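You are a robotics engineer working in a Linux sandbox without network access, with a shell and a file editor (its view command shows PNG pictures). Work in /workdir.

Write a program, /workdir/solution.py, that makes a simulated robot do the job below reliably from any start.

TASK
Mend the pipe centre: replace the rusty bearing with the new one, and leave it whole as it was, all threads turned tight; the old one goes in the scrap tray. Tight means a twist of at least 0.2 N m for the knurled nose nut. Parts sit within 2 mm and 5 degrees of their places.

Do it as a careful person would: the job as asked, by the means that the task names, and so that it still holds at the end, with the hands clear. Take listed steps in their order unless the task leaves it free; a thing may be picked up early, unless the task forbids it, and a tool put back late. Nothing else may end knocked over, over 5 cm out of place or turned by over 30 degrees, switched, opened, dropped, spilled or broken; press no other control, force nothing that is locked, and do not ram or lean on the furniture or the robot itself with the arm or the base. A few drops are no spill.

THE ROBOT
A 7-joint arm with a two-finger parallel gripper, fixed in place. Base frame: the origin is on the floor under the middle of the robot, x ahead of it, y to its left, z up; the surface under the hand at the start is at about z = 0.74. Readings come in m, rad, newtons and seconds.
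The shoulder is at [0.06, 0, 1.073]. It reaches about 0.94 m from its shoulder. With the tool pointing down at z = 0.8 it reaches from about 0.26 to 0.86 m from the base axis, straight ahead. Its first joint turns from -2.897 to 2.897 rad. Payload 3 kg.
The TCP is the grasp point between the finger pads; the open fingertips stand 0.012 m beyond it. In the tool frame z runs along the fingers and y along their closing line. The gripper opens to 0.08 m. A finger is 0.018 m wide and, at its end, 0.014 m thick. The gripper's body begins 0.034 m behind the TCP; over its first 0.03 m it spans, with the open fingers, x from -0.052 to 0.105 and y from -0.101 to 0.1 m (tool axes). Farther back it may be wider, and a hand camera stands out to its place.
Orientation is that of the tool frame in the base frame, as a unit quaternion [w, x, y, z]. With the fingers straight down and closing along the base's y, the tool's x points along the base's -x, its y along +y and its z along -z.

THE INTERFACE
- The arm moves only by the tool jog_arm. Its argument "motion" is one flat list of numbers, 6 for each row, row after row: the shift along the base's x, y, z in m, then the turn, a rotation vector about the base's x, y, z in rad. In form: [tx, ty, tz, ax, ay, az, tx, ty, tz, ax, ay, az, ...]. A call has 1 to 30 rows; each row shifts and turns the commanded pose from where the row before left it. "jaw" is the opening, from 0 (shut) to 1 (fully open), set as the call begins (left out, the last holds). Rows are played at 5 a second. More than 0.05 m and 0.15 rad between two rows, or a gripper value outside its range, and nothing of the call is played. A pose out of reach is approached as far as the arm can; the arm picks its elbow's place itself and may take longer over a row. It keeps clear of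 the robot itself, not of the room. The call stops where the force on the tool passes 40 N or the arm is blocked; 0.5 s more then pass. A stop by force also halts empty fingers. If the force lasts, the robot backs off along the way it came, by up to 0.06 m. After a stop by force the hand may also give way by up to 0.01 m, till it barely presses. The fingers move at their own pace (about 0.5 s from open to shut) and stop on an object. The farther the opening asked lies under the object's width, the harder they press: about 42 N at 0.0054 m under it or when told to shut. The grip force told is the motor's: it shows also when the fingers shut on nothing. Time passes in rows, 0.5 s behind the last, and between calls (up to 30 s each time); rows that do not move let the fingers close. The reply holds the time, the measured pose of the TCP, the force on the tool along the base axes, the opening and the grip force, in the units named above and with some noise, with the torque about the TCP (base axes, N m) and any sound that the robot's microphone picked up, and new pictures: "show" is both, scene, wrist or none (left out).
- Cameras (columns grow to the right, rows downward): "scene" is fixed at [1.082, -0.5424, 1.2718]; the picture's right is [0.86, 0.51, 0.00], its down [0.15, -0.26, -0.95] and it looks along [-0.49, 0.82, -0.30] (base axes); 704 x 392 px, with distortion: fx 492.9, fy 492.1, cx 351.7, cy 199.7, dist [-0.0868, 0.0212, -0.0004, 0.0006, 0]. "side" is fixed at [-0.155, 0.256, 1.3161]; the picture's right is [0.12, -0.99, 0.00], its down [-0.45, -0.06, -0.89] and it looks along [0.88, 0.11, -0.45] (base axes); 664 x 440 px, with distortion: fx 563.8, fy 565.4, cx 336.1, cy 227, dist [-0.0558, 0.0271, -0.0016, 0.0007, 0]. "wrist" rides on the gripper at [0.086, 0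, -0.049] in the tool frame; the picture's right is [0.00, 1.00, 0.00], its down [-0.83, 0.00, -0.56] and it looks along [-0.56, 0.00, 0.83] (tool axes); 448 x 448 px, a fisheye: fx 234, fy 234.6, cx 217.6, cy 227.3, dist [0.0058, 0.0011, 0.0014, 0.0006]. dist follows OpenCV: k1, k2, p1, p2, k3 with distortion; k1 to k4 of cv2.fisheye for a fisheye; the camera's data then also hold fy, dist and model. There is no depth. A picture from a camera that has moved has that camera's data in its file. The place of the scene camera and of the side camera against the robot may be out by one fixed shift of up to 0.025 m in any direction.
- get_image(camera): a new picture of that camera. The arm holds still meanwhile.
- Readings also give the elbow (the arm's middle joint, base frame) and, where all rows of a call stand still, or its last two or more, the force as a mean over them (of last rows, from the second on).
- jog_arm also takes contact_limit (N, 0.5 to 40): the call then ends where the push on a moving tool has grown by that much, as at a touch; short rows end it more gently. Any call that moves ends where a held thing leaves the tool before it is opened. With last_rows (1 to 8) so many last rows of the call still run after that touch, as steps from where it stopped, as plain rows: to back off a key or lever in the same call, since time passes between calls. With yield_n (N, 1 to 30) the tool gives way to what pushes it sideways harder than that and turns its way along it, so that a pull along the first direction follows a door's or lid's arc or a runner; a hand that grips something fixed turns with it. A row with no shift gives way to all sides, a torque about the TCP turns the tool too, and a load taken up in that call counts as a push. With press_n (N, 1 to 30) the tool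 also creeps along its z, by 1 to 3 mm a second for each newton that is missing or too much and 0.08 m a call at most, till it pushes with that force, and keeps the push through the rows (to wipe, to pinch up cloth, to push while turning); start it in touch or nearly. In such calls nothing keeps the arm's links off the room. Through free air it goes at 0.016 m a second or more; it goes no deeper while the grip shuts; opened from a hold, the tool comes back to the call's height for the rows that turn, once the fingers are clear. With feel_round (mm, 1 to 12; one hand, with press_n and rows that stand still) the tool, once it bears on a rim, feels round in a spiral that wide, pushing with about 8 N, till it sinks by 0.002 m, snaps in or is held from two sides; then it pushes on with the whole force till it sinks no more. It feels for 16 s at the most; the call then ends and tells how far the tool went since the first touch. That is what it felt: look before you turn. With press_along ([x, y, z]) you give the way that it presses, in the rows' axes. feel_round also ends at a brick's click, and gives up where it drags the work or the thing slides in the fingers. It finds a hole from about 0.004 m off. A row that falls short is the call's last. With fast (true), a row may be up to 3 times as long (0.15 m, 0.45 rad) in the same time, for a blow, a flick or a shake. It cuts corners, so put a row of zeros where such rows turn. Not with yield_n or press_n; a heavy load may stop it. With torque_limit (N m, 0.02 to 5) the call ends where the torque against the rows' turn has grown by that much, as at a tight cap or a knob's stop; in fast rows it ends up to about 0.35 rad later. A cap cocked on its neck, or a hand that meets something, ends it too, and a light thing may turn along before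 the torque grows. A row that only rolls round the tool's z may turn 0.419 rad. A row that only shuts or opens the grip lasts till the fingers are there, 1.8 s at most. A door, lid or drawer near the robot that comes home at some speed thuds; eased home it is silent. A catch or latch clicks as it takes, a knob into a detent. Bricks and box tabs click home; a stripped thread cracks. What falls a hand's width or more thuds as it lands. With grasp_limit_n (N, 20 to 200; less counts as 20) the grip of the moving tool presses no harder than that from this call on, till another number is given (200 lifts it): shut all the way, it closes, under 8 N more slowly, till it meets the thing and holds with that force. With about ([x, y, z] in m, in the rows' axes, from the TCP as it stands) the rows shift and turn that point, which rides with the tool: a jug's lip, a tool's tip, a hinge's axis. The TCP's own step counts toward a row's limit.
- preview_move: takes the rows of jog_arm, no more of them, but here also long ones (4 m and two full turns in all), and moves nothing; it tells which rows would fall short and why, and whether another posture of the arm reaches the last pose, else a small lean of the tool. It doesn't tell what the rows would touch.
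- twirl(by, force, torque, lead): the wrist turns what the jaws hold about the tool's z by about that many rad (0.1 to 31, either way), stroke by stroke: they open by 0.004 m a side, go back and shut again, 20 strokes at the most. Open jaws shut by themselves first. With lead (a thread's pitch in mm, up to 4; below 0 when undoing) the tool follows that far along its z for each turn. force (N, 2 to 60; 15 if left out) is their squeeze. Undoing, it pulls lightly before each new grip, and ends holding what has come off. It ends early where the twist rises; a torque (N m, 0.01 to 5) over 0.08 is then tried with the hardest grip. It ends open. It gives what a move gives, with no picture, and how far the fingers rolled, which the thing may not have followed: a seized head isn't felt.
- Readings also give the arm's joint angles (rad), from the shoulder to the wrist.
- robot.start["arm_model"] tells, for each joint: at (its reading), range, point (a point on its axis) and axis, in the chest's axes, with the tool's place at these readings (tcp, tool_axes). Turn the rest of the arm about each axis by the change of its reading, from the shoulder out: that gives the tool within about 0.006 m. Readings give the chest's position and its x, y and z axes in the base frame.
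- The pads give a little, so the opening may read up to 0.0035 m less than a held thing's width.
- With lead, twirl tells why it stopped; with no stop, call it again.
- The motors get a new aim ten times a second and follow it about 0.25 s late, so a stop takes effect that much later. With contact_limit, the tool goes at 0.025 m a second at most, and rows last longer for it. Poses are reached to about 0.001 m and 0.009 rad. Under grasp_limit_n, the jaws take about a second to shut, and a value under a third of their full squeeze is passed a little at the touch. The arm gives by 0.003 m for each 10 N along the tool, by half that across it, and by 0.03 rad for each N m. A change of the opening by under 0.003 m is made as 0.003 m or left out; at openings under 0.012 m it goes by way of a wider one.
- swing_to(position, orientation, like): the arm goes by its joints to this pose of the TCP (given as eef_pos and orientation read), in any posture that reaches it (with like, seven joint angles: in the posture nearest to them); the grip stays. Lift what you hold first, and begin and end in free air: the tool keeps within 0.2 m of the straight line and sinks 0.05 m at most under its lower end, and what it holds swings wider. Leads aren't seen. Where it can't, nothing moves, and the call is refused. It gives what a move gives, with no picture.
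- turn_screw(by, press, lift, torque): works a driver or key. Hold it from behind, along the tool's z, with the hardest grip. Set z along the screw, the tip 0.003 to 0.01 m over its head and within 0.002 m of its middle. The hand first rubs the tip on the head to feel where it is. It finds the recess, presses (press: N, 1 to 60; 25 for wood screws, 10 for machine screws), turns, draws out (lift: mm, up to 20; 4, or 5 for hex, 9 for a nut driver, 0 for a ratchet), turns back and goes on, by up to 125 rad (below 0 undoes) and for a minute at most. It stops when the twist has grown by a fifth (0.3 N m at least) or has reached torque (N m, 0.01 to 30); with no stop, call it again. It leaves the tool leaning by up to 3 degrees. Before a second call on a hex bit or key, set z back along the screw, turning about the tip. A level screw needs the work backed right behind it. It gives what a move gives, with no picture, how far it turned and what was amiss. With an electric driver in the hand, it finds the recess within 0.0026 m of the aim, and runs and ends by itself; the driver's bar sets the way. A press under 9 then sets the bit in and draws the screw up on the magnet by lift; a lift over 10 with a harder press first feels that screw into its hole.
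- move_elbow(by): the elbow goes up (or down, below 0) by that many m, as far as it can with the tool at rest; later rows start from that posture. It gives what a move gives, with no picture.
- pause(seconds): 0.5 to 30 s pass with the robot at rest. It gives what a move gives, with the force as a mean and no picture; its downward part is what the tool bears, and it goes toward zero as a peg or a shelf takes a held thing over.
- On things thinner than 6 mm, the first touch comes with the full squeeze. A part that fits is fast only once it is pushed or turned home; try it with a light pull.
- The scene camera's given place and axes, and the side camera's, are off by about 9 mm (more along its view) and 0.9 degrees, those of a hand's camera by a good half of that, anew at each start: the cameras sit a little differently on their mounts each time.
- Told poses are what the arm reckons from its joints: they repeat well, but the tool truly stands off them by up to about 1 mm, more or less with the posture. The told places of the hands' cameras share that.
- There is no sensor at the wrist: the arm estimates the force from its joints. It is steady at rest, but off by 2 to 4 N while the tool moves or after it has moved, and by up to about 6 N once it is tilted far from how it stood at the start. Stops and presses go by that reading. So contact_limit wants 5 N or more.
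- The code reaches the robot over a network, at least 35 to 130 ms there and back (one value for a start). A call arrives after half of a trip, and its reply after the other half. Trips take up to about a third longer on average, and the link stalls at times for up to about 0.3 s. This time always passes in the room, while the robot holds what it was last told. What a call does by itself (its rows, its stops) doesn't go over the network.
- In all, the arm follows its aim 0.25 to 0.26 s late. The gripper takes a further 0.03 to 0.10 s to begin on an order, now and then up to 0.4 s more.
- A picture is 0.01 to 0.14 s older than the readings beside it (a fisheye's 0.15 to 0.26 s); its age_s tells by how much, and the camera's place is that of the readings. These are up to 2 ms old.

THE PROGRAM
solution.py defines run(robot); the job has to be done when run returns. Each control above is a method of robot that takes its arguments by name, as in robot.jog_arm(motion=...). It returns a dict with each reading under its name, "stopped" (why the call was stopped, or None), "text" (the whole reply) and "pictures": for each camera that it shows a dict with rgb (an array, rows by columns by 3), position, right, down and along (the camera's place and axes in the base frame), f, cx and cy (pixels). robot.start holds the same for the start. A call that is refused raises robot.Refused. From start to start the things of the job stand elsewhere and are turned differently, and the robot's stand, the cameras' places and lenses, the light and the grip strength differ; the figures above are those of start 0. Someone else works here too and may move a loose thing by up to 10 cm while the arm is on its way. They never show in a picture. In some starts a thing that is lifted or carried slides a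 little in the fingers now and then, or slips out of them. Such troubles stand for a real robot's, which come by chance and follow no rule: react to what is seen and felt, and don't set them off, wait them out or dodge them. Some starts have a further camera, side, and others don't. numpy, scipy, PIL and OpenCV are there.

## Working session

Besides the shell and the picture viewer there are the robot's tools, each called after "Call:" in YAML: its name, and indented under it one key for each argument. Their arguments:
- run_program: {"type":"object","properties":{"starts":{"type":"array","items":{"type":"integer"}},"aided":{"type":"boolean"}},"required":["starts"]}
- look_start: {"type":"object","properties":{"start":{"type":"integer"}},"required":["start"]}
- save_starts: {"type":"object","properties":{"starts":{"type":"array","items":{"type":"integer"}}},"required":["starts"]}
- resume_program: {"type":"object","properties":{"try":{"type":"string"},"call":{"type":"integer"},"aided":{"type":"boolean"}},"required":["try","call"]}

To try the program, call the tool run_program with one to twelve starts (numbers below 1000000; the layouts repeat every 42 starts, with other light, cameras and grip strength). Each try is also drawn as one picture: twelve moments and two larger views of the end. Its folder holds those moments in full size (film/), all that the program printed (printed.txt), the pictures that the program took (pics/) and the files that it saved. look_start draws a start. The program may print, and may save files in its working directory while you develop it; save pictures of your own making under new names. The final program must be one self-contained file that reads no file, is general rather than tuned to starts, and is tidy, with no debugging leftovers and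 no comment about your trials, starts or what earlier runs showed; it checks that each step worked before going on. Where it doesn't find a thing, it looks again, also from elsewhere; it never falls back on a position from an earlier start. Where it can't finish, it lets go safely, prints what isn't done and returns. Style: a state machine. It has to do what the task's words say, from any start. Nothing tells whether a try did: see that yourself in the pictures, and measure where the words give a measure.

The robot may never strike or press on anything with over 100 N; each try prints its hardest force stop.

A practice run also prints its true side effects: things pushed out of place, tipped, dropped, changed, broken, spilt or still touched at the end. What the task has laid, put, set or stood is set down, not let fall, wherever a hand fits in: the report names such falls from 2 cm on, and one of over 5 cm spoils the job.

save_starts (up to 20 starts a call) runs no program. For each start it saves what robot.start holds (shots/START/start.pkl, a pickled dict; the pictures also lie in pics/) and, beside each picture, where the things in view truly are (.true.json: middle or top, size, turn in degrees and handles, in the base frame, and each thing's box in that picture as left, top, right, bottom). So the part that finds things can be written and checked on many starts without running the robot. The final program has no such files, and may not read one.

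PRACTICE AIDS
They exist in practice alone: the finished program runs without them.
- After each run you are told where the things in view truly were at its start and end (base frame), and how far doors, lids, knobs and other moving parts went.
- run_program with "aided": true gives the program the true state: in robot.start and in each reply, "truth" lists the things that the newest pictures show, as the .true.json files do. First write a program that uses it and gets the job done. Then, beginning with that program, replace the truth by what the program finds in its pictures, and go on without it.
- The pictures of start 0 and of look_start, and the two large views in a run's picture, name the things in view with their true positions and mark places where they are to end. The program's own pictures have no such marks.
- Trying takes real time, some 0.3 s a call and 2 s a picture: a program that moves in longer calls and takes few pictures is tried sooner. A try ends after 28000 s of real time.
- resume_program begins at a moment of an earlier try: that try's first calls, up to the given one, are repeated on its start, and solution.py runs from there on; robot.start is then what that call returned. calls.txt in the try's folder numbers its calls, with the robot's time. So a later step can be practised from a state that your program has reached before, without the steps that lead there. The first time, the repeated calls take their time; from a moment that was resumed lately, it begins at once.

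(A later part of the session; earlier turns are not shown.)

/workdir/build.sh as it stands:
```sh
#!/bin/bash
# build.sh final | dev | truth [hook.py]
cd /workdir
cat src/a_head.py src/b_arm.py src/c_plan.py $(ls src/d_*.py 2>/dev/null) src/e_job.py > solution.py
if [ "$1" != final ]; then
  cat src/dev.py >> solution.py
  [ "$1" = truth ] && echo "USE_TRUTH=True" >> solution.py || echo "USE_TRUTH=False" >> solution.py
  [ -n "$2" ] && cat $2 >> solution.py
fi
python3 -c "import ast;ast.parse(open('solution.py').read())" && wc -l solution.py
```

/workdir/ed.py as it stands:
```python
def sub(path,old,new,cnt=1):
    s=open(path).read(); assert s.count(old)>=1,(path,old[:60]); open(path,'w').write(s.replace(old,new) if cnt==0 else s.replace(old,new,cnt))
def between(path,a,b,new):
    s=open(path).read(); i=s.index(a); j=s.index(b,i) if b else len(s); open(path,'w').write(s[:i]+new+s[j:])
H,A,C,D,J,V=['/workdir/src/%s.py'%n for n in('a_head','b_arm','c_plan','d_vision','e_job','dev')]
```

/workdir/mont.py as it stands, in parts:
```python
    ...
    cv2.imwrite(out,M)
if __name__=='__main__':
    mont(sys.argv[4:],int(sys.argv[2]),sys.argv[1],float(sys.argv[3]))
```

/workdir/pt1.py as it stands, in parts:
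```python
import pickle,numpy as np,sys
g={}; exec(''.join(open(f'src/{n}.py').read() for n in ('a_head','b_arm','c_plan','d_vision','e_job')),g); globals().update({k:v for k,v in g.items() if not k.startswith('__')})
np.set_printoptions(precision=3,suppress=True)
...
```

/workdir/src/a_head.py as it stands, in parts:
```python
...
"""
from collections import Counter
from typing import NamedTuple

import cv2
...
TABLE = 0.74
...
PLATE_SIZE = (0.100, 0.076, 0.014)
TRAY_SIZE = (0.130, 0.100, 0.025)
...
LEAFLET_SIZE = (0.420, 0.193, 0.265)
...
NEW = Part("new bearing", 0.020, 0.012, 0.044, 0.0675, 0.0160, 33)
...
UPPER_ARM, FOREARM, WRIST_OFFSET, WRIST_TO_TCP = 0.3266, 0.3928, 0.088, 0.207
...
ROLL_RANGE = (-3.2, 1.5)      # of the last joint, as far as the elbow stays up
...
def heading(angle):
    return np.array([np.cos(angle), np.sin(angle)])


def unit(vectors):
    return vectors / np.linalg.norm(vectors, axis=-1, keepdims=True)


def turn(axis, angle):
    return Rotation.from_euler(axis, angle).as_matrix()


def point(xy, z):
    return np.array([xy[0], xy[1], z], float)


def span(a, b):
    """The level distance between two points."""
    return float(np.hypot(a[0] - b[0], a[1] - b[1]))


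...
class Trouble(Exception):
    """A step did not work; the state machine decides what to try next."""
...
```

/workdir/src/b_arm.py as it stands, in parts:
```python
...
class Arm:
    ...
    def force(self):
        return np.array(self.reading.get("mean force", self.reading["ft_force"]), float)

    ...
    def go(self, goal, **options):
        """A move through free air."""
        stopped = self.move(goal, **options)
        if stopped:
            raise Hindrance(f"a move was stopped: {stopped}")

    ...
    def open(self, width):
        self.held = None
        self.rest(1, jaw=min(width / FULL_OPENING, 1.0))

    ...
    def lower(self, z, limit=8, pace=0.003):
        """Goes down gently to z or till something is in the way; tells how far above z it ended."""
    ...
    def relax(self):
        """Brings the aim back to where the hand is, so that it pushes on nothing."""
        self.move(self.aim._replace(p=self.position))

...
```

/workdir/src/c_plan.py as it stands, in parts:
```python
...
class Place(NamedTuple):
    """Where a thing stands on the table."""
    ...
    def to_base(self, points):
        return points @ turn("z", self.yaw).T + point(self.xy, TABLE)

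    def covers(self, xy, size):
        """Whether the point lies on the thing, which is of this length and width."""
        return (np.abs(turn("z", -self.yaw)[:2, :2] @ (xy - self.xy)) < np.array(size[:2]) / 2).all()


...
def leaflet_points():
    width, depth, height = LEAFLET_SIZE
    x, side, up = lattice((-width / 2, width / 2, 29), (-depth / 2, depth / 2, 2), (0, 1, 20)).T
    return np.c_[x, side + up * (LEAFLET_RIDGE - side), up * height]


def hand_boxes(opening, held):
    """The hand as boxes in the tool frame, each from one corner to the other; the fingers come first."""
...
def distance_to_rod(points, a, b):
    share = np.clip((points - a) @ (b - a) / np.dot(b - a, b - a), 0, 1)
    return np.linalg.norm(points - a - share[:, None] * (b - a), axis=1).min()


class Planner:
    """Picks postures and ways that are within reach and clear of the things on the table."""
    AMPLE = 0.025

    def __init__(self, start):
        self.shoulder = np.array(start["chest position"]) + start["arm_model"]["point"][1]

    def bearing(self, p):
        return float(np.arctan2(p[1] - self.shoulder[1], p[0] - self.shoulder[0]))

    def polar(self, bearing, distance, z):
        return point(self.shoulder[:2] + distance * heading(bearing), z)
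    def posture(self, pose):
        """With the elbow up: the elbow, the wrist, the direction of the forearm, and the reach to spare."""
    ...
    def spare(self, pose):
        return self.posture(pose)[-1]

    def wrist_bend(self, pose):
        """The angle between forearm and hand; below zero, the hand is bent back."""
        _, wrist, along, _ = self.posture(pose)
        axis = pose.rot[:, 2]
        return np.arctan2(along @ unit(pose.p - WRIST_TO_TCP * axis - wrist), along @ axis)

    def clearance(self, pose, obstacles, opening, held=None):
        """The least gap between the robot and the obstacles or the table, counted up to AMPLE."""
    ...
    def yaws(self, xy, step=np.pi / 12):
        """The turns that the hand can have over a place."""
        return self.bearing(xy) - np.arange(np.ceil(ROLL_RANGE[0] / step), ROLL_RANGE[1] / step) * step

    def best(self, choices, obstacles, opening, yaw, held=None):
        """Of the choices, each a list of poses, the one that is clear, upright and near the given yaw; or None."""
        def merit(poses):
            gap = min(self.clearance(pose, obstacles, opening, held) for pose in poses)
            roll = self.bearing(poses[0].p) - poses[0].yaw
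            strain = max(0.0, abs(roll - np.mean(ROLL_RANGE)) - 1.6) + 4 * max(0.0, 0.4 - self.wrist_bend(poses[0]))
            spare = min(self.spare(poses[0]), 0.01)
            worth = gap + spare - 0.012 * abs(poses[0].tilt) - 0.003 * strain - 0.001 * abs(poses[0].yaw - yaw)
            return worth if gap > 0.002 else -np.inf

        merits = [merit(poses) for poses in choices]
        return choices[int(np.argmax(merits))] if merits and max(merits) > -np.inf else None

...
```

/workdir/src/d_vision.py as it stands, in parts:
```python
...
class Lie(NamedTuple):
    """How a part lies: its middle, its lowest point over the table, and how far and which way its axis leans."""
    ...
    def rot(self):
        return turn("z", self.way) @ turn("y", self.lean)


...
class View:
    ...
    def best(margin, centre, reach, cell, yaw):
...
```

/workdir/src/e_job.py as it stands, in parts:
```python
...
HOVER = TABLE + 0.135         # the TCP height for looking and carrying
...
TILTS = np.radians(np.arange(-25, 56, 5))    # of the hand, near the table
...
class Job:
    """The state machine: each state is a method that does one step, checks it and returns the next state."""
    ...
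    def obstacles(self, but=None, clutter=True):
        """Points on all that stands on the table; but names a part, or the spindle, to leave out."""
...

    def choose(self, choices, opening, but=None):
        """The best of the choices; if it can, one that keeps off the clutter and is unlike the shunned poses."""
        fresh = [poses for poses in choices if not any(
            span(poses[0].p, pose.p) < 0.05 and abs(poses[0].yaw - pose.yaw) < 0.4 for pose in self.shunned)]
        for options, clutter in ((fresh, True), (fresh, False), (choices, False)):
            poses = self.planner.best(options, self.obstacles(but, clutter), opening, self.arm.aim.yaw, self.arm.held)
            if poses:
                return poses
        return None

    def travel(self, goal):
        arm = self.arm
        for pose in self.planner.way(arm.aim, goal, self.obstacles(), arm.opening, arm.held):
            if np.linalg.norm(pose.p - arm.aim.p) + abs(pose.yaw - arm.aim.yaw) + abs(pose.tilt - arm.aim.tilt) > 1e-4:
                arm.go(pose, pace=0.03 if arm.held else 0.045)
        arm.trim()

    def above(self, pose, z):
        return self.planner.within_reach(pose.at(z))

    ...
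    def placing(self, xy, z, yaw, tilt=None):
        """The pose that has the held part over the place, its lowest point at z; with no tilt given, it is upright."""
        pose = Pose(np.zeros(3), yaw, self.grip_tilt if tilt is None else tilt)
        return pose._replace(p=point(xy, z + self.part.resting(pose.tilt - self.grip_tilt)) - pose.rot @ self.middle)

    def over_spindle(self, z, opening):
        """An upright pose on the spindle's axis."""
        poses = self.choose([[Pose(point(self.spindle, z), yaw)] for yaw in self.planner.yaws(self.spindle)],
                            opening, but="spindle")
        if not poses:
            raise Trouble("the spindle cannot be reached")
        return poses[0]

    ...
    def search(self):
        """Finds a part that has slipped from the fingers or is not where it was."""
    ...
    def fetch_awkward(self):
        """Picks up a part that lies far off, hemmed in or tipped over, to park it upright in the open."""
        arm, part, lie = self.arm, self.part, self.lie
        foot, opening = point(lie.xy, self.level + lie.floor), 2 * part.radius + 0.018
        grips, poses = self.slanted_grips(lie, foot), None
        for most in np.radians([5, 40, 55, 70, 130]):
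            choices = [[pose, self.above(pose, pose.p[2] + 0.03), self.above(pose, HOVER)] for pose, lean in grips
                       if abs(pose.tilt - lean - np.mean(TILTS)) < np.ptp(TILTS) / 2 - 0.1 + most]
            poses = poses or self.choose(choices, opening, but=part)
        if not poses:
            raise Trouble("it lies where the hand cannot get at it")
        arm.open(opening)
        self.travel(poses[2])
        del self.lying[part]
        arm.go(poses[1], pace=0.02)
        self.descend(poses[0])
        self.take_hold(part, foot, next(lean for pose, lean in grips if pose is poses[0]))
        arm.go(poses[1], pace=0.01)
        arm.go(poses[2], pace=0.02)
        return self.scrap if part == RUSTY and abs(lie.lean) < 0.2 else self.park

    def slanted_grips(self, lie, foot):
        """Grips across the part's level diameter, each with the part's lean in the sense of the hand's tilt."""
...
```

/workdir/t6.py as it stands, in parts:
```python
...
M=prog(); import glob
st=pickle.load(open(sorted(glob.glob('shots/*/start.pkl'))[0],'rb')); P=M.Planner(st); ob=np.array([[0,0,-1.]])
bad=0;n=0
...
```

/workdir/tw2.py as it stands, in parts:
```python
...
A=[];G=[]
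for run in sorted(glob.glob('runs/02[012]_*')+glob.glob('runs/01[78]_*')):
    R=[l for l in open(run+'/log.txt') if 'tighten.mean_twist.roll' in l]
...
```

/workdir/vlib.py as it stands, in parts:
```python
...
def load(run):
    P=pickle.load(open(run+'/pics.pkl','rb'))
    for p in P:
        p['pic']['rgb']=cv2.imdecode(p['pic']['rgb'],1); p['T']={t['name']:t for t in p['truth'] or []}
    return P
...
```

View /workdir/runs/026_start40/film.png

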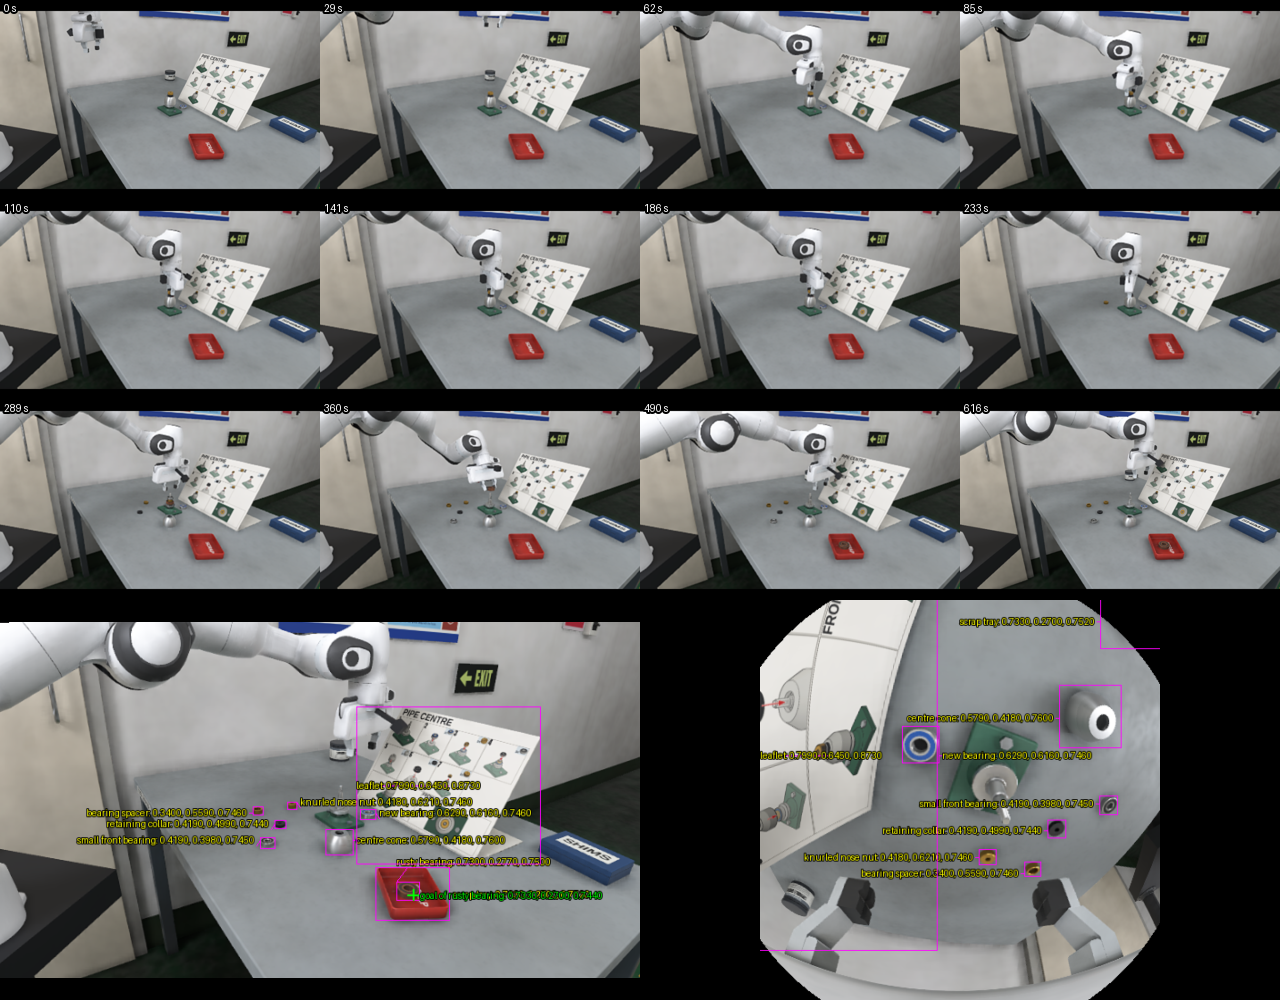

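```bash
cd /workdir; sed -n 1,3p runs/026_start40/calls.txt | cut -c1-200; sed -n 216,240p runs/026_start40/calls.txt | cut -c1-170
```

```text
1 0.8 s jog_arm
2 2.0 s jog_arm
3 4.5 s jog_arm
216 334.6 s jog_arm
217 337.4 s jog_arm
218 340.1 s jog_arm
219 341.7 s jog_arm
220 342.5 s jog_arm
221 343.5 s jog_arm
222 345.1 s jog_arm
223 345.9 s jog_arm
224 347.1 s jog_arm
225 348.8 s jog_arm
226 349.6 s jog_arm
227 350.6 s jog_arm
228 353.6 s jog_arm
229 355.2 s jog_arm
230 356.0 s jog_arm
231 358.4 s jog_arm
232 360.4 s jog_arm
233 361.7 s jog_arm
234 364.8 s jog_arm
235 365.6 s jog_arm
236 370.0 s jog_arm
237 371.2 s jog_arm
238 372.6 s jog_arm
239 375.5 s jog_arm
240 377.9 s jog_arm
```

```bash
cd /workdir && ./build.sh dev && cat > t7.py <<'EOF'
import pickle,glob,numpy as np,sys,time
np.set_printoptions(precision=3,suppress=True,linewidth=200)
g={}; exec(''.join(open(f'src/{n}.py').read() for n in ('a_head','b_arm','c_plan','d_vision','e_job')),g); globals().update({k:v for k,v in g.items() if not k.startswith('__')})
class R: start=pickle.load(open(sorted(glob.glob('shots/*/start.pkl'))[0],'rb')); Refused=KeyError
def make():
    j=Job(R); j.spindle=np.array([.559,.5585]); j.plate=Place(j.spindle,np.radians(-45)); j.leaflet=Place(np.array([.799,.645]),np.radians(-46)); j.tray=Place(np.array([.733,.27]),np.radians(-75)); j.mounted=[]; j.part=NEW
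    return j
if __name__=='__main__':
  j=make(); P=j.planner
  for xy in ((.624,.616),(.629,.616),(.64,.62)):
    xy=np.array(xy); foot=point(xy,TABLE); out=[]
    for pose,lean in j.slanted_grips(Lie(xy),foot):
        ps=[pose,j.above(pose,pose.p[2]+.03),j.above(pose,HOVER)]; ob=j.obstacles(NEW)
        if P.spare(pose)>0.0: out.append((min(P.clearance(p,ob,.058) for p in ps),np.degrees(pose.yaw-P.bearing(xy)),np.degrees(pose.tilt),P.spare(pose),[round(1000*P.clearance(p,ob,.058),1) for p in ps]))
    print(xy,'r %.3f'%span(xy,P.shoulder))
    for o in sorted(out,key=lambda o:-o[0])[:6]: print('  gap %.4f yaw %.0f tilt %.0f spare %.3f'%o[:4],[float(v) for v in o[4]])
EOF
python3 t7.py
```

```text
1617 solution.py
[0.624 0.616] r 0.835
  gap 0.0033 yaw 30 tilt -15 spare 0.004 [3.3, 15.5, 25.0]
  gap 0.0011 yaw 150 tilt 15 spare 0.004 [1.1, 5.6, 25.0]
  gap -0.0013 yaw 30 tilt -20 spare 0.015 [-1.3, 9.0, 25.0]
  gap -0.0022 yaw 165 tilt 15 spare 0.009 [-2.2, 10.5, 25.0]
  gap -0.0024 yaw 180 tilt 15 spare 0.010 [-2.4, 11.0, 25.0]
  gap -0.0039 yaw 135 tilt 20 spare 0.005 [-3.9, 6.4, 25.0]
[0.629 0.616] r 0.839
  gap 0.0003 yaw 180 tilt 15 spare 0.007 [0.3, 10.7, 25.0]
  gap 0.0002 yaw 165 tilt 15 spare 0.006 [0.2, 10.7, 25.0]
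  gap -0.0001 yaw 30 tilt -20 spare 0.012 [-0.1, 10.2, 25.0]
  gap -0.0033 yaw 135 tilt 25 spare 0.009 [-3.3, 4.0, 25.0]
  gap -0.0038 yaw 30 tilt -25 spare 0.021 [-3.8, 3.4, 25.0]
  gap -0.0042 yaw -45 tilt -25 spare 0.009 [-4.2, 4.0, 25.0]
[0.64 0.62] r 0.849
  gap -0.0022 yaw 133 tilt 30 spare 0.004 [-2.2, 4.5, 25.0]
  gap -0.0022 yaw 180 tilt 20 spare 0.010 [-2.2, 9.3, 25.0]
  gap -0.0029 yaw 165 tilt 20 spare 0.008 [-2.9, 8.8, 25.0]
  gap -0.0031 yaw 30 tilt -25 spare 0.011 [-3.1, 9.5, 25.0]
  gap -0.0035 yaw 135 tilt 30 spare 0.006 [-3.5, 6.3, 25.0]
  gap -0.0044 yaw 15 tilt -20 spare 0.008 [-4.4, 1.2, 25.0]
```

Call:
run_program:
  starts: [40,82,124]
  aided: true

```text
start 40: the program ran to its end; ended at 892 s after 616 calls; force stops 0; side effects: none; picture: runs/027_start40/film.png
truly, at the start (base frame, m): new bearing middle [0.624, 0.616, 0.746], turned 163.0 degrees; centre cone middle [0.559, 0.558, 0.802], turned -45.0 degrees; retaining collar middle [0.559, 0.558, 0.828], turned -45.0 degrees; knurled nose nut middle [0.559, 0.558, 0.838], turned -45.0 degrees; centre scrap top [0.733, 0.27, 0.744], turned -75.0 degrees
truly, at the end (base frame, m): new bearing middle [0.559, 0.559, 0.79], turned -167.0 degrees; centre cone middle [0.559, 0.559, 0.802], turned -75.0 degrees; retaining collar middle [0.558, 0.558, 0.828], turned -64.0 degrees; knurled nose nut middle [0.559, 0.558, 0.838], turned 34.0 degrees; rusty bearing middle [0.731, 0.276, 0.75], turned -160.0 degrees; centre scrap top [0.733, 0.27, 0.744], turned -75.0 degrees; leaflet middle [0.799, 0.645, 0.873], turned -46.0 degrees; scrap tray middle [0.733, 0.27, 0.752], turned -75.0 degrees
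#315 fetch, spacer: it slipped out of the fingers
#614 The nose nut holds against 0.31 N m.
#616 Done: the pipe centre is mended.

start 82: the program ran to its end; ended at 822 s after 580 calls; force stops 0; side effects: none; picture: runs/027_start82/film.png
truly, at the start (base frame, m): new bearing middle [0.624, 0.616, 0.746], turned 163.0 degrees; centre cone middle [0.559, 0.558, 0.802], turned -45.0 degrees; retaining collar middle [0.559, 0.558, 0.828], turned -45.0 degrees; knurled nose nut middle [0.559, 0.558, 0.838], turned -45.0 degrees; centre scrap top [0.733, 0.27, 0.744], turned -75.0 degrees
truly, at the end (base frame, m): new bearing middle [0.559, 0.558, 0.79], turned 178.0 degrees; centre cone middle [0.559, 0.559, 0.802], turned -45.0 degrees; retaining collar middle [0.558, 0.559, 0.828], turned -49.0 degrees; knurled nose nut middle [0.559, 0.558, 0.838], turned -129.0 degrees; rusty bearing middle [0.729, 0.271, 0.75], turned -38.0 degrees; centre scrap top [0.733, 0.27, 0.744], turned -75.0 degrees; leaflet middle [0.799, 0.645, 0.873], turned -46.0 degrees; scrap tray middle [0.733, 0.27, 0.752], turned -75.0 degrees
#578 The nose nut holds against 0.34 N m.
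#580 Done: the pipe centre is mended.

start 124: the program ran to its end; ended at 834 s after 590 calls; force stops 0; side effects: none; picture: runs/027_start124/film.png
truly, at the start (base frame, m): new bearing middle [0.624, 0.617, 0.746], turned 163.0 degrees; centre cone middle [0.559, 0.559, 0.802], turned -45.0 degrees; retaining collar middle [0.559, 0.559, 0.828], turned -45.0 degrees; knurled nose nut middle [0.559, 0.559, 0.838], turned -45.0 degrees; centre scrap top [0.733, 0.27, 0.744], turned -75.0 degrees
truly, at the end (base frame, m): new bearing middle [0.559, 0.559, 0.79], turned 164.0 degrees; centre cone middle [0.559, 0.559, 0.802], turned -91.0 degrees; retaining collar middle [0.559, 0.559, 0.828], turned -85.0 degrees; knurled nose nut middle [0.559, 0.559, 0.838], turned 156.0 degrees; rusty bearing middle [0.73, 0.269, 0.75], turned -162.0 degrees; centre scrap top [0.733, 0.271, 0.744], turned -75.0 degrees; leaflet middle [0.799, 0.645, 0.873], turned -46.0 degrees; scrap tray middle [0.733, 0.271, 0.752], turned -75.0 degrees
#411 fetch, collar: the jaws shut to 0 mm, which is not the collar
#588 The nose nut holds against 0.29 N m.
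#590 Done: the pipe centre is mended.
```

```bash
cd /workdir; grep -E "fetch_awk" runs/027_start40/log.txt | cut -c1-150 | sed -n 4,9p; cat > t8.py <<'EOF'
from t7 import *
j=make(); P=j.planner
def terms(pose,ob,opening):
    elbow,wrist,along,spare=P.posture(pose); rot=pose.rot; boxes=hand_boxes(opening,None); m,h=boxes.mean(1),(boxes[:,1]-boxes[:,0])/2
    local=(ob-pose.p)@rot; out=np.abs(local-m[:,None])-h[:,None]; gaps=np.linalg.norm(np.maximum(out,0),axis=2)+np.minimum(out.max(2),0); axis=rot[:,2]; hinge=unit(np.cross(along,axis))
    return np.r_[gaps.min(1),distance_to_rod(ob,pose.p-.14*axis,pose.p-.22*axis)-.07,distance_to_rod(ob,wrist,pose.p-WRIST_TO_TCP*axis)-.06,distance_to_rod(ob,wrist-.075*hinge,wrist+.075*hinge)-.058]*1000
al=j.obstacles(NEW); leaf=j.leaflet.to_base(leaflet_points()); j2=make(); j2.leaflet=None; sp=j2.obstacles(NEW)
xy=np.array((.629,.616)); G=[p for p,l in j.slanted_grips(Lie(xy),point(xy,TABLE)) if P.spare(p)>.003]
G.sort(key=lambda p:-P.clearance(p,al,.058)); print('tips roots palm cam back flange wrist hinge')
for p in G[:6]: print('yaw %.0f tilt %.0f'%(np.degrees(p.yaw-P.bearing(xy)),np.degrees(p.tilt)),'leaf',terms(p,leaf,.058).round().astype(int),'spindle',terms(p,sp,.058).round().astype(int))
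EOF
python3 t8.py
```

```text
235 t380 attempt.fetch_awkward[new] n5 p0.6220,0.6151,0.7871 e-0.4,0.6,1.0 y1.356(+0.002) t-0.263 F-1,1,-1.7 T0.12 w58.0 g0 el+0.01  
236 t381 attempt.fetch_awkward.descend[new] n1 p0.6221,0.6145,0.7908 e-0.3,-0.0,-0.3 y1.356(+0.002) t-0.263 F0,1,-0.6 T0.06 w58.0 g0 el+0.01  
237 t384 attempt.fetch_awkward.descend.lower[new] n12 p0.6218,0.6146,0.7565 e-0.6,0.1,0.4 y1.356(+0.002) t-0.263 F-1,1,-0.2 T0.05 w58.0 g0 el+0.01 {'c
238 t386 attempt.fetch_awkward.take_hold.grip.rest[new] n1 p0.6217,0.6146,0.7563 e-0.7,0.1,0.2 y1.356(+0.002) t-0.263 F-1,1,-0.2 T0.04 w39.0 g37 el+0.
239 t386 attempt.fetch_awkward.take_hold.grip.rest[new] n1 p0.6217,0.6146,0.7563 e-0.7,0.1,0.2 y1.356(+0.002) t-0.263 F-1,1,-0.2 T0.04 w39.0 g37 el+0.
240 t388 attempt.fetch_awkward[new] n4 p0.6220,0.6150,0.7871 e-0.4,0.5,1.0 y1.356(+0.002) t-0.263 F-0,0,-1.3 T0.22 w39.0 g37 el+0.01  
tips roots palm cam back flange wrist hinge
yaw 180 tilt 15 leaf [ 33  45  45   1 101  75 131 193] spindle [38 37 22 82  3  0 42 45]
yaw 165 tilt 15 leaf [ 27  38  31   1  96  74 130 192] spindle [30 29 22 78  3  0 42 45]
yaw 30 tilt -20 leaf [ 15  24   8  79  39  77 134 199] spindle [17 12  0  1 66  3 44 47]
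yaw 135 tilt 25 leaf [ 13  20   5  20  76  79 136 191] spindle [12  6 -3 62  0 -3 40 45]
yaw 30 tilt -25 leaf [ 16  26  11  79  45  84 143 202] spindle [16 11 -3 -4 58 -3 41 45]
yaw -45 tilt -25 leaf [ 13  20   5  74  44  79 136 191] spindle [12  6 -3 -4 58 -3 40 45]
```

```bash
cd /workdir && cat > t9.py <<'EOF'
from t7 import *
from multiprocessing import Pool
j=make(); P=j.planner; ob=j.obstacles(NEW)
def f(xy):
    if j.plate.covers(xy,np.add(PLATE_SIZE,.036)) or cKDTree(j.leaflet.to_base(leaflet_points())).query(point(xy,TABLE+.006))[0]<.022 or (turn('z',-j.leaflet.yaw)[:2,:2]@(xy-j.leaflet.xy))[1]>-.1: return None
    G=[p for p,l in j.slanted_grips(Lie(xy),point(xy,TABLE))]; R=[]
    def gap(p,op):
        c=P.clearance(p,ob,op)
        return c if c<-.012 or min(P.clearance(j.above(p,z),ob,op) for z in (p.p[2]+.03,HOVER))>.002 else -.05
    a=max(gap(p,.058) for p in G)
    b=max([a]+[gap(p._replace(p=p.p+s*point(heading(p.yaw),0)),.058) for p in G for s in (-.005,.005)])
    return a,b
u,v=heading(np.radians(-45)),heading(np.radians(45))
rows=np.arange(.14,.05,-.0125); cols=np.arange(-.1,.101,.02)
with Pool(8) as p: Z=p.map(f,[j.spindle+r*v+c*u for r in rows for c in cols])
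for i,r in enumerate(rows): print('%3.0f'%(1000*r),' '.join('   .   ' if z is None else '%3.0f/%3.0f'%(1000*z[0],1000*z[1]) for z in Z[i*len(cols):(i+1)*len(cols)]))
EOF
OMP_NUM_THREADS=1 OPENBLAS_NUM_THREADS=1 python3 t9.py
```

```text
140    .       .       .       .       .       .       .       .       .       .       .   
128    .       .       .       .       .       .       .       .       .       .       .   
115  12/ 14  10/ 10  10/ 10   2/  2   2/  4  -3/ -3  -3/ -3  -3/  2    .       .       .   
102  14/ 19  10/ 10   8/  9   4/  4   3/  6  -2/  0   0/  0  -1/  1  12/ 12  13/ 14  20/ 20
 90  19/ 19  14/ 14   6/  9   4/  7   2/  2   0/  2   1/  1   9/  9   8/  9  13/ 13  22/ 22
 77  18/ 19  16/ 16   5/  6   3/  5  -1/ -0  -0/ -0  -0/ -0   2/  4  11/ 11  17/ 17  21/ 21
 65  18/ 18  13/ 17   7/  7  -0/  1  -9/ -0  -6/ -5  -5/ -1   1/  4   8/  9  14/ 15  21/ 25
 52  17/ 18   5/  8    .       .       .       .       .       .       .     17/ 17  22/ 24
```

```bash
cd /workdir && cat > e6.py <<'EOF'
from ed import *
between(C,'    def best(self','        merits = [merit','''    def best(self, choices, obstacles, opening, yaw, held=None, grace=0.0):
        """Of the choices, each a list of poses, the one that is clear, upright and near the given yaw; or None.

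        A first pose that the hand will feel its way to may be nearer by grace: the robot is slimmer than its model.
        """
        def merit(poses):
            first = self.clearance(poses[0], obstacles, opening, held)
            if first + grace <= self.SCANT:
                return -np.inf
            rest = min((self.clearance(pose, obstacles, opening, held) for pose in poses[1:]), default=self.AMPLE)
            roll = self.bearing(poses[0].p) - poses[0].yaw
            strain = max(0.0, abs(roll - np.mean(ROLL_RANGE)) - 1.6) + 4 * max(0.0, 0.4 - self.wrist_bend(poses[0]))
            room = min(first, rest) + min(self.spare(poses[0]), 0.01)
            worth = room - 0.012 * abs(poses[0].tilt) - 0.003 * strain - 0.001 * abs(poses[0].yaw - yaw)
            return worth if rest > self.SCANT else -np.inf

''')
sub(C,"    AMPLE = 0.025\n","    SCANT, AMPLE = 0.002, 0.025    # gaps\n")
sub(J,'def choose(self, choices, opening, but=None):','def choose(self, choices, opening, but=None, grace=0.0):')
sub(J,'''        for options, clutter in ((fresh, True), (fresh, False), (choices, False)):
            poses = self.planner.best(options, self.obstacles(but, clutter), opening, self.arm.aim.yaw, self.arm.held)
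''','''        for options, clutter in ((fresh, True), (fresh, False), (choices, False)):
            obstacles = self.obstacles(but, clutter)
            poses = self.planner.best(options, obstacles, opening, self.arm.aim.yaw, self.arm.held, grace)
''')
between(J,'        grips, poses = self.slanted_grips(lie, foot), None','        if not poses:\n            raise Trouble("it lies where','''        grips, poses = self.slanted_grips(lie, foot), None
        for grace, most in product((0.0, 0.004, 0.009), np.radians([5, 40, 55, 70, 130])):
            choices = [[pose, self.above(pose, pose.p[2] + 0.03), self.above(pose, HOVER)] for pose, lean in grips
                       if abs(pose.tilt - lean - np.mean(TILTS)) < np.ptp(TILTS) / 2 - 0.1 + most]
            poses = self.choose(choices, opening, but=part, grace=grace)
            if poses:
                break
''')
sub(J,'''        grips, poses = self.slanted_grips(lie, foot), None
''','''        grips = self.slanted_grips(lie, foot)
''')
sub(J,'''                break
        if not poses:
            raise Trouble("it lies where''','''                break
        else:
            raise Trouble("it lies where''')
sub(H,"from collections import Counter\n","from collections import Counter\nfrom itertools import product\n")
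EOF
python3 e6.py; cat > hook7.py <<'EOF'
def DEV_HOOK(job,tap):
    # practice: after the awkward fetch, put the new bearing back at worse places behind the spindle
    park=job.park; arm=job.arm; u,v=heading(np.radians(-45)),heading(np.radians(45))
    spots=[(.009,.090),(.02,.077),(0.,.102),(0.,.072),(-.02,.070),(.02,.102),(.015,.113),(-.015,.082)]
    def park2():
        if job.part!=NEW or not spots: return park()
        c,r=spots.pop(0); xy=job.spindle+c*u+r*v; op=.058
        ch=[job.placing(xy,job.level+.001,y,t) for y in job.planner.yaws(xy) for t in TILTS if abs(t-job.grip_tilt)<.3]
        P=job.choose([[p,job.above(p,p.p[2]+.04),job.above(p,HOVER)] for p in ch],op,grace=.012)
        if not P: print('cannot put',c,r); return park2
        job.travel(P[2]); arm.go(P[1],pace=.02); left=arm.lower(P[0].p[2]); arm.relax(); arm.open(op); arm.go(P[1],pace=.005); arm.go(P[2],pace=.02)
        job.lying[NEW]=xy; print('put',c,r,'left %.0f'%(1000*left)); return job.decide
    park2.__name__='park'; job.park=park2
    take=job.take_hold
    def take2(part,foot,lean=0.):
        if part==NEW: print('grip gap %.1f yaw %.0f tilt %.0f F'%(1000*job.planner.clearance(arm.aim,job.obstacles(NEW),.058),np.degrees(arm.aim.yaw-job.planner.bearing(foot)),np.degrees(arm.aim.tilt)),arm.force.round().astype(int))
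        take(part,foot,lean)
    job.take_hold=take2
EOF
./build.sh dev hook7.py
```

```text
1645 solution.py
```

Call:
run_program:
  starts: [40,82,124]
  aided: true

```text
start 40: the program ran to its end; ended at 1257 s after 784 calls; force stops 0; side effects: none; picture: runs/028_start40/film.png
truly, at the start (base frame, m): new bearing middle [0.624, 0.616, 0.746], turned 163.0 degrees; centre cone middle [0.559, 0.558, 0.802], turned -45.0 degrees; retaining collar middle [0.559, 0.558, 0.828], turned -45.0 degrees; knurled nose nut middle [0.559, 0.558, 0.838], turned -45.0 degrees; centre scrap top [0.733, 0.27, 0.744], turned -75.0 degrees
truly, at the end (base frame, m): new bearing middle [0.559, 0.559, 0.79], turned 151.0 degrees; centre cone middle [0.559, 0.559, 0.802], turned -34.0 degrees; retaining collar middle [0.558, 0.558, 0.828], turned -97.0 degrees; knurled nose nut middle [0.559, 0.558, 0.838], turned -94.0 degrees; rusty bearing middle [0.733, 0.271, 0.75], turned -162.0 degrees; centre scrap top [0.733, 0.27, 0.744], turned -75.0 degrees; leaflet middle [0.799, 0.645, 0.873], turned -46.0 degrees; scrap tray middle [0.733, 0.27, 0.752], turned -75.0 degrees
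#245 grip gap 3.2 yaw 30 tilt -15 F [0 0 0]
#256 put 0.009 0.09 left -0
#265 grip gap -0.8 yaw 30 tilt -20 F [ 0  0 -1]
#276 put 0.02 0.077 left -0
#286 grip gap -0.2 yaw 165 tilt 10 F [0 0 0]
#297 put 0.0 0.102 left -1
#306 grip gap -4.5 yaw 150 tilt 25 F [0 0 0]
#317 put 0.0 0.072 left -0
#325 grip gap -2.0 yaw 180 tilt 10 F [-2  1  0]
#337 put -0.02 0.07 left 3
#346 grip gap -0.3 yaw 150 tilt 10 F [0 1 0]
#357 put 0.02 0.102 left -1
#366 grip gap -1.4 yaw 180 tilt 20 F [-1  1  0]
#377 put 0.015 0.113 left -1
#385 grip gap -4.8 yaw 180 tilt 25 F [-2  0  0]
#396 put -0.015 0.082 left -1
#404 grip gap 1.6 yaw 150 tilt 15 F [-1  1  0]
#432 grip gap 22.6 yaw 45 tilt 0 F [ 1  0 -1]
#436 fit, new bearing: it slipped out of the fingers
#465 grip gap 8.3 yaw 60 tilt 0 F [1 2 0]
#782 The nose nut holds against 0.38 N m.
#784 Done: the pipe centre is mended.

start 82: the program ran to its end; ended at 1127 s after 722 calls; force stops 0; side effects: none; picture: runs/028_start82/film.png
truly, at the start (base frame, m): new bearing middle [0.624, 0.616, 0.746], turned 163.0 degrees; centre cone middle [0.559, 0.558, 0.802], turned -45.0 degrees; retaining collar middle [0.559, 0.558, 0.828], turned -45.0 degrees; knurled nose nut middle [0.559, 0.558, 0.838], turned -45.0 degrees; centre scrap top [0.733, 0.27, 0.744], turned -75.0 degrees
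truly, at the end (base frame, m): new bearing middle [0.559, 0.559, 0.79], turned 164.0 degrees; centre cone middle [0.559, 0.558, 0.802], turned -45.0 degrees; retaining collar middle [0.559, 0.559, 0.828], turned -49.0 degrees; knurled nose nut middle [0.559, 0.558, 0.838], turned 143.0 degrees; rusty bearing middle [0.731, 0.27, 0.75], turned -147.0 degrees; centre scrap top [0.733, 0.27, 0.744], turned -75.0 degrees; leaflet middle [0.799, 0.645, 0.873], turned -46.0 degrees; scrap tray middle [0.733, 0.27, 0.752], turned -75.0 degrees
#231 grip gap 3.7 yaw 30 tilt -15 F [-1 -2  1]
#242 put 0.009 0.09 left -0
#251 grip gap -0.1 yaw 30 tilt -20 F [ 0 -4  2]
#262 put 0.02 0.077 left -1
#272 grip gap -1.9 yaw 135 tilt 15 F [-2 -1  1]
#283 put 0.0 0.102 left -1
#292 grip gap -4.6 yaw 150 tilt 25 F [ 0 -2  2]
#303 put 0.0 0.072 left -1
#312 grip gap -1.9 yaw 180 tilt 10 F [ 1 -1  1]
#324 put -0.02 0.07 left -1
#333 grip gap -0.5 yaw 150 tilt 10 F [1 0 4]
#344 put 0.02 0.102 left -1
#354 grip gap -0.4 yaw 15 tilt -20 F [ 0 -4  0]
#358 cannot put 0.015 0.113
#365 put -0.015 0.082 left -1
#374 grip gap 1.2 yaw -30 tilt -15 F [-2 -2 -1]
#401 grip gap 25.0 yaw 45 tilt 0 F [ 0  1 -2]
#720 The nose nut holds against 0.28 N m.
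#722 Done: the pipe centre is mended.

start 124: the program ran to its end; ended at 1199 s after 756 calls; force stops 0; side effects: none; picture: runs/028_start124/film.png
truly, at the start (base frame, m): new bearing middle [0.624, 0.617, 0.746], turned 163.0 degrees; centre cone middle [0.559, 0.559, 0.802], turned -45.0 degrees; retaining collar middle [0.559, 0.559, 0.828], turned -45.0 degrees; knurled nose nut middle [0.559, 0.559, 0.838], turned -45.0 degrees; centre scrap top [0.733, 0.27, 0.744], turned -75.0 degrees
truly, at the end (base frame, m): new bearing middle [0.559, 0.558, 0.79], turned 134.0 degrees; centre cone middle [0.559, 0.559, 0.802], turned -46.0 degrees; retaining collar middle [0.558, 0.559, 0.828], turned -49.0 degrees; knurled nose nut middle [0.559, 0.559, 0.838], turned -46.0 degrees; rusty bearing middle [0.734, 0.274, 0.75], turned -146.0 degrees; centre scrap top [0.733, 0.27, 0.744], turned -75.0 degrees; leaflet middle [0.799, 0.645, 0.873], turned -46.0 degrees; scrap tray middle [0.733, 0.27, 0.752], turned -75.0 degrees
#251 grip gap 2.7 yaw 30 tilt -15 F [ 0 -2  2]
#262 put 0.009 0.09 left -0
#271 grip gap -0.7 yaw 30 tilt -20 F [ 1 -2  3]
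#282 put 0.02 0.077 left -1
#292 grip gap -1.5 yaw 135 tilt 15 F [-1 -2  2]
#303 put 0.0 0.102 left -1
#312 grip gap -4.9 yaw 150 tilt 25 F [ 1 -1  2]
#323 put 0.0 0.072 left -0
#332 grip gap -2.1 yaw 180 tilt 10 F [ 1 -1  1]
#343 put -0.02 0.07 left 0
#351 grip gap -0.5 yaw 150 tilt 10 F [ 0 -3  2]
#362 put 0.02 0.102 left -1
#372 grip gap -0.9 yaw 15 tilt -20 F [ 1 -2  4]
#383 put 0.015 0.113 left -1
#393 grip gap -4.7 yaw 180 tilt 25 F [1 0 0]
#404 put -0.015 0.082 left -1
#413 grip gap 0.0 yaw 150 tilt 15 F [-1 -2  2]
#440 grip gap 25.0 yaw 180 tilt 0 F [ 0 -1  3]
#754 The nose nut holds against 0.29 N m.
#756 Done: the pipe centre is mended.
```

```bash
cd /workdir; cat > t10.py <<'EOF'
from t7 import *
import re
from multiprocessing import Pool
L={}
for run in sorted(glob.glob('runs/01[78]_*')+glob.glob('runs/02[0-7]_*')):
    try: t=open(run+'/log.txt').read()
    except OSError: continue
    F=eval(re.search(r'FINAL (.*)',t)[1]); m=re.search(r"spot new bearing err .*?'centre': (\[.*?\])",t); s=re.search(r'\nspindle \[ *(\S+) +(\S+) *\]',t)
    if not(m and s and F.get('leaflet') and 'scrap tray' in F): continue
    sp=np.array([float(s[1]),float(s[2])]); ly=F['leaflet'][1]; py=min((-45,-90,135),key=lambda a:abs(a-ly)) if abs(ly+67)>8 else -45
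    L[int(run.split('start')[1])%42]=(sp,py,F['leaflet'],F['scrap tray'],np.array(eval(m[1])[:2]))
def f(k):
    sp,py,lf,tr,new=L[k]; j=Job(R); j.spindle=sp; j.plate=Place(sp,np.radians(py)); j.leaflet=Place(np.array(lf[0][:2]),np.radians(lf[1])); j.tray=Place(np.array(tr[0][:2]),np.radians(tr[1])); j.mounted=[]; j.part=NEW; P=j.planner; ob=j.obstacles(NEW)
    def ok(xy):
        if j.plate.covers(xy,np.add(PLATE_SIZE,.04)) or j.leaflet.covers(xy,np.add(LEAFLET_SIZE,.04)) or j.tray.covers(xy,np.add(TRAY_SIZE,.04)): return None
        for p,l in sorted(j.slanted_grips(Lie(xy),point(xy,TABLE)),key=lambda g:abs(g[0].tilt)):
            if P.clearance(p,ob,.058)>-.007 and min(P.clearance(j.above(p,z),ob,.058) for z in (p.p[2]+.03,HOVER))>.002: return True
        return False
    out=[]
    for c,rs in ((sp,(.07,.09,.11)),(new,(.01,.03)),(new,(.06,.1))):
        z=[ok(c+r*heading(a)) for r in rs for a in np.arange(12)*np.pi/6]; out.append((z.count(False),len(z)-z.count(None)))
    return k,out
with Pool(8) as p: Z=p.map(f,sorted(L))
print(len(Z),'layouts; no grip / places  [round spindle, <=3cm of bearing, 6-10cm of bearing]'); print('all',np.sum([o for k,o in Z],0).tolist())
for k,o in Z:
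    if any(a for a,b in o): print(k,o,'r %.2f'%span(L[k][4],(.06,0)))
EOF
time OMP_NUM_THREADS=1 OPENBLAS_NUM_THREADS=1 python3 t10.py
```

```text
36 layouts; no grip / places  [round spindle, <=3cm of bearing, 6-10cm of bearing]
all [[13, 977], [7, 858], [25, 720]]
1 [(0, 28), (6, 24), (12, 24)] r 0.88
4 [(0, 18), (0, 24), (3, 19)] r 0.81
6 [(1, 22), (0, 24), (0, 19)] r 0.55
12 [(0, 28), (0, 24), (6, 24)] r 0.84
26 [(10, 28), (0, 24), (0, 24)] r 0.73
33 [(2, 28), (0, 24), (0, 19)] r 0.60
36 [(0, 28), (0, 20), (4, 15)] r 0.83
40 [(0, 28), (1, 24), (0, 9)] r 0.84
real	0m34.625s
user	1m7.660s
sys	0m0.169s
```

```bash
cd /workdir && ./build.sh final && awk 'length>120{print FNR": "length}' solution.py; grep -nEi "truth|pickle|DEV_|\.pkl|log\.txt|start [0-9]" solution.py; python3 -B -c "import solution; print('imports')"; rm -rf src_bak6; cp -r src src_bak6; md5sum solution.py; sed -n '/def fetch_awkward/,/def slanted_grips/p' solution.py
```

```text
1566 solution.py
imports
1fc0469b44e2e7e12d61b99485cc4281  solution.py
    def fetch_awkward(self):
        """Picks up a part that lies far off, hemmed in or tipped over, to park it upright in the open."""
        arm, part, lie = self.arm, self.part, self.lie
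        foot, opening = point(lie.xy, self.level + lie.floor), 2 * part.radius + 0.018
        grips = self.slanted_grips(lie, foot)
        for grace, most in product((0.0, 0.004, 0.009), np.radians([5, 40, 55, 70, 130])):
            choices = [[pose, self.above(pose, pose.p[2] + 0.03), self.above(pose, HOVER)] for pose, lean in grips
                       if abs(pose.tilt - lean - np.mean(TILTS)) < np.ptp(TILTS) / 2 - 0.1 + most]
            poses = self.choose(choices, opening, but=part, grace=grace)
            if poses:
                break
        else:
            raise Trouble("it lies where the hand cannot get at it")
        arm.open(opening)
        self.travel(poses[2])
        del self.lying[part]
        arm.go(poses[1], pace=0.02)
        self.descend(poses[0])
        self.take_hold(part, foot, next(lean for pose, lean in grips if pose is poses[0]))
        arm.go(poses[1], pace=0.01)
        arm.go(poses[2], pace=0.02)
        return self.scrap if part == RUSTY and abs(lie.lean) < 0.2 else self.park

    def slanted_grips(self, lie, foot):
```

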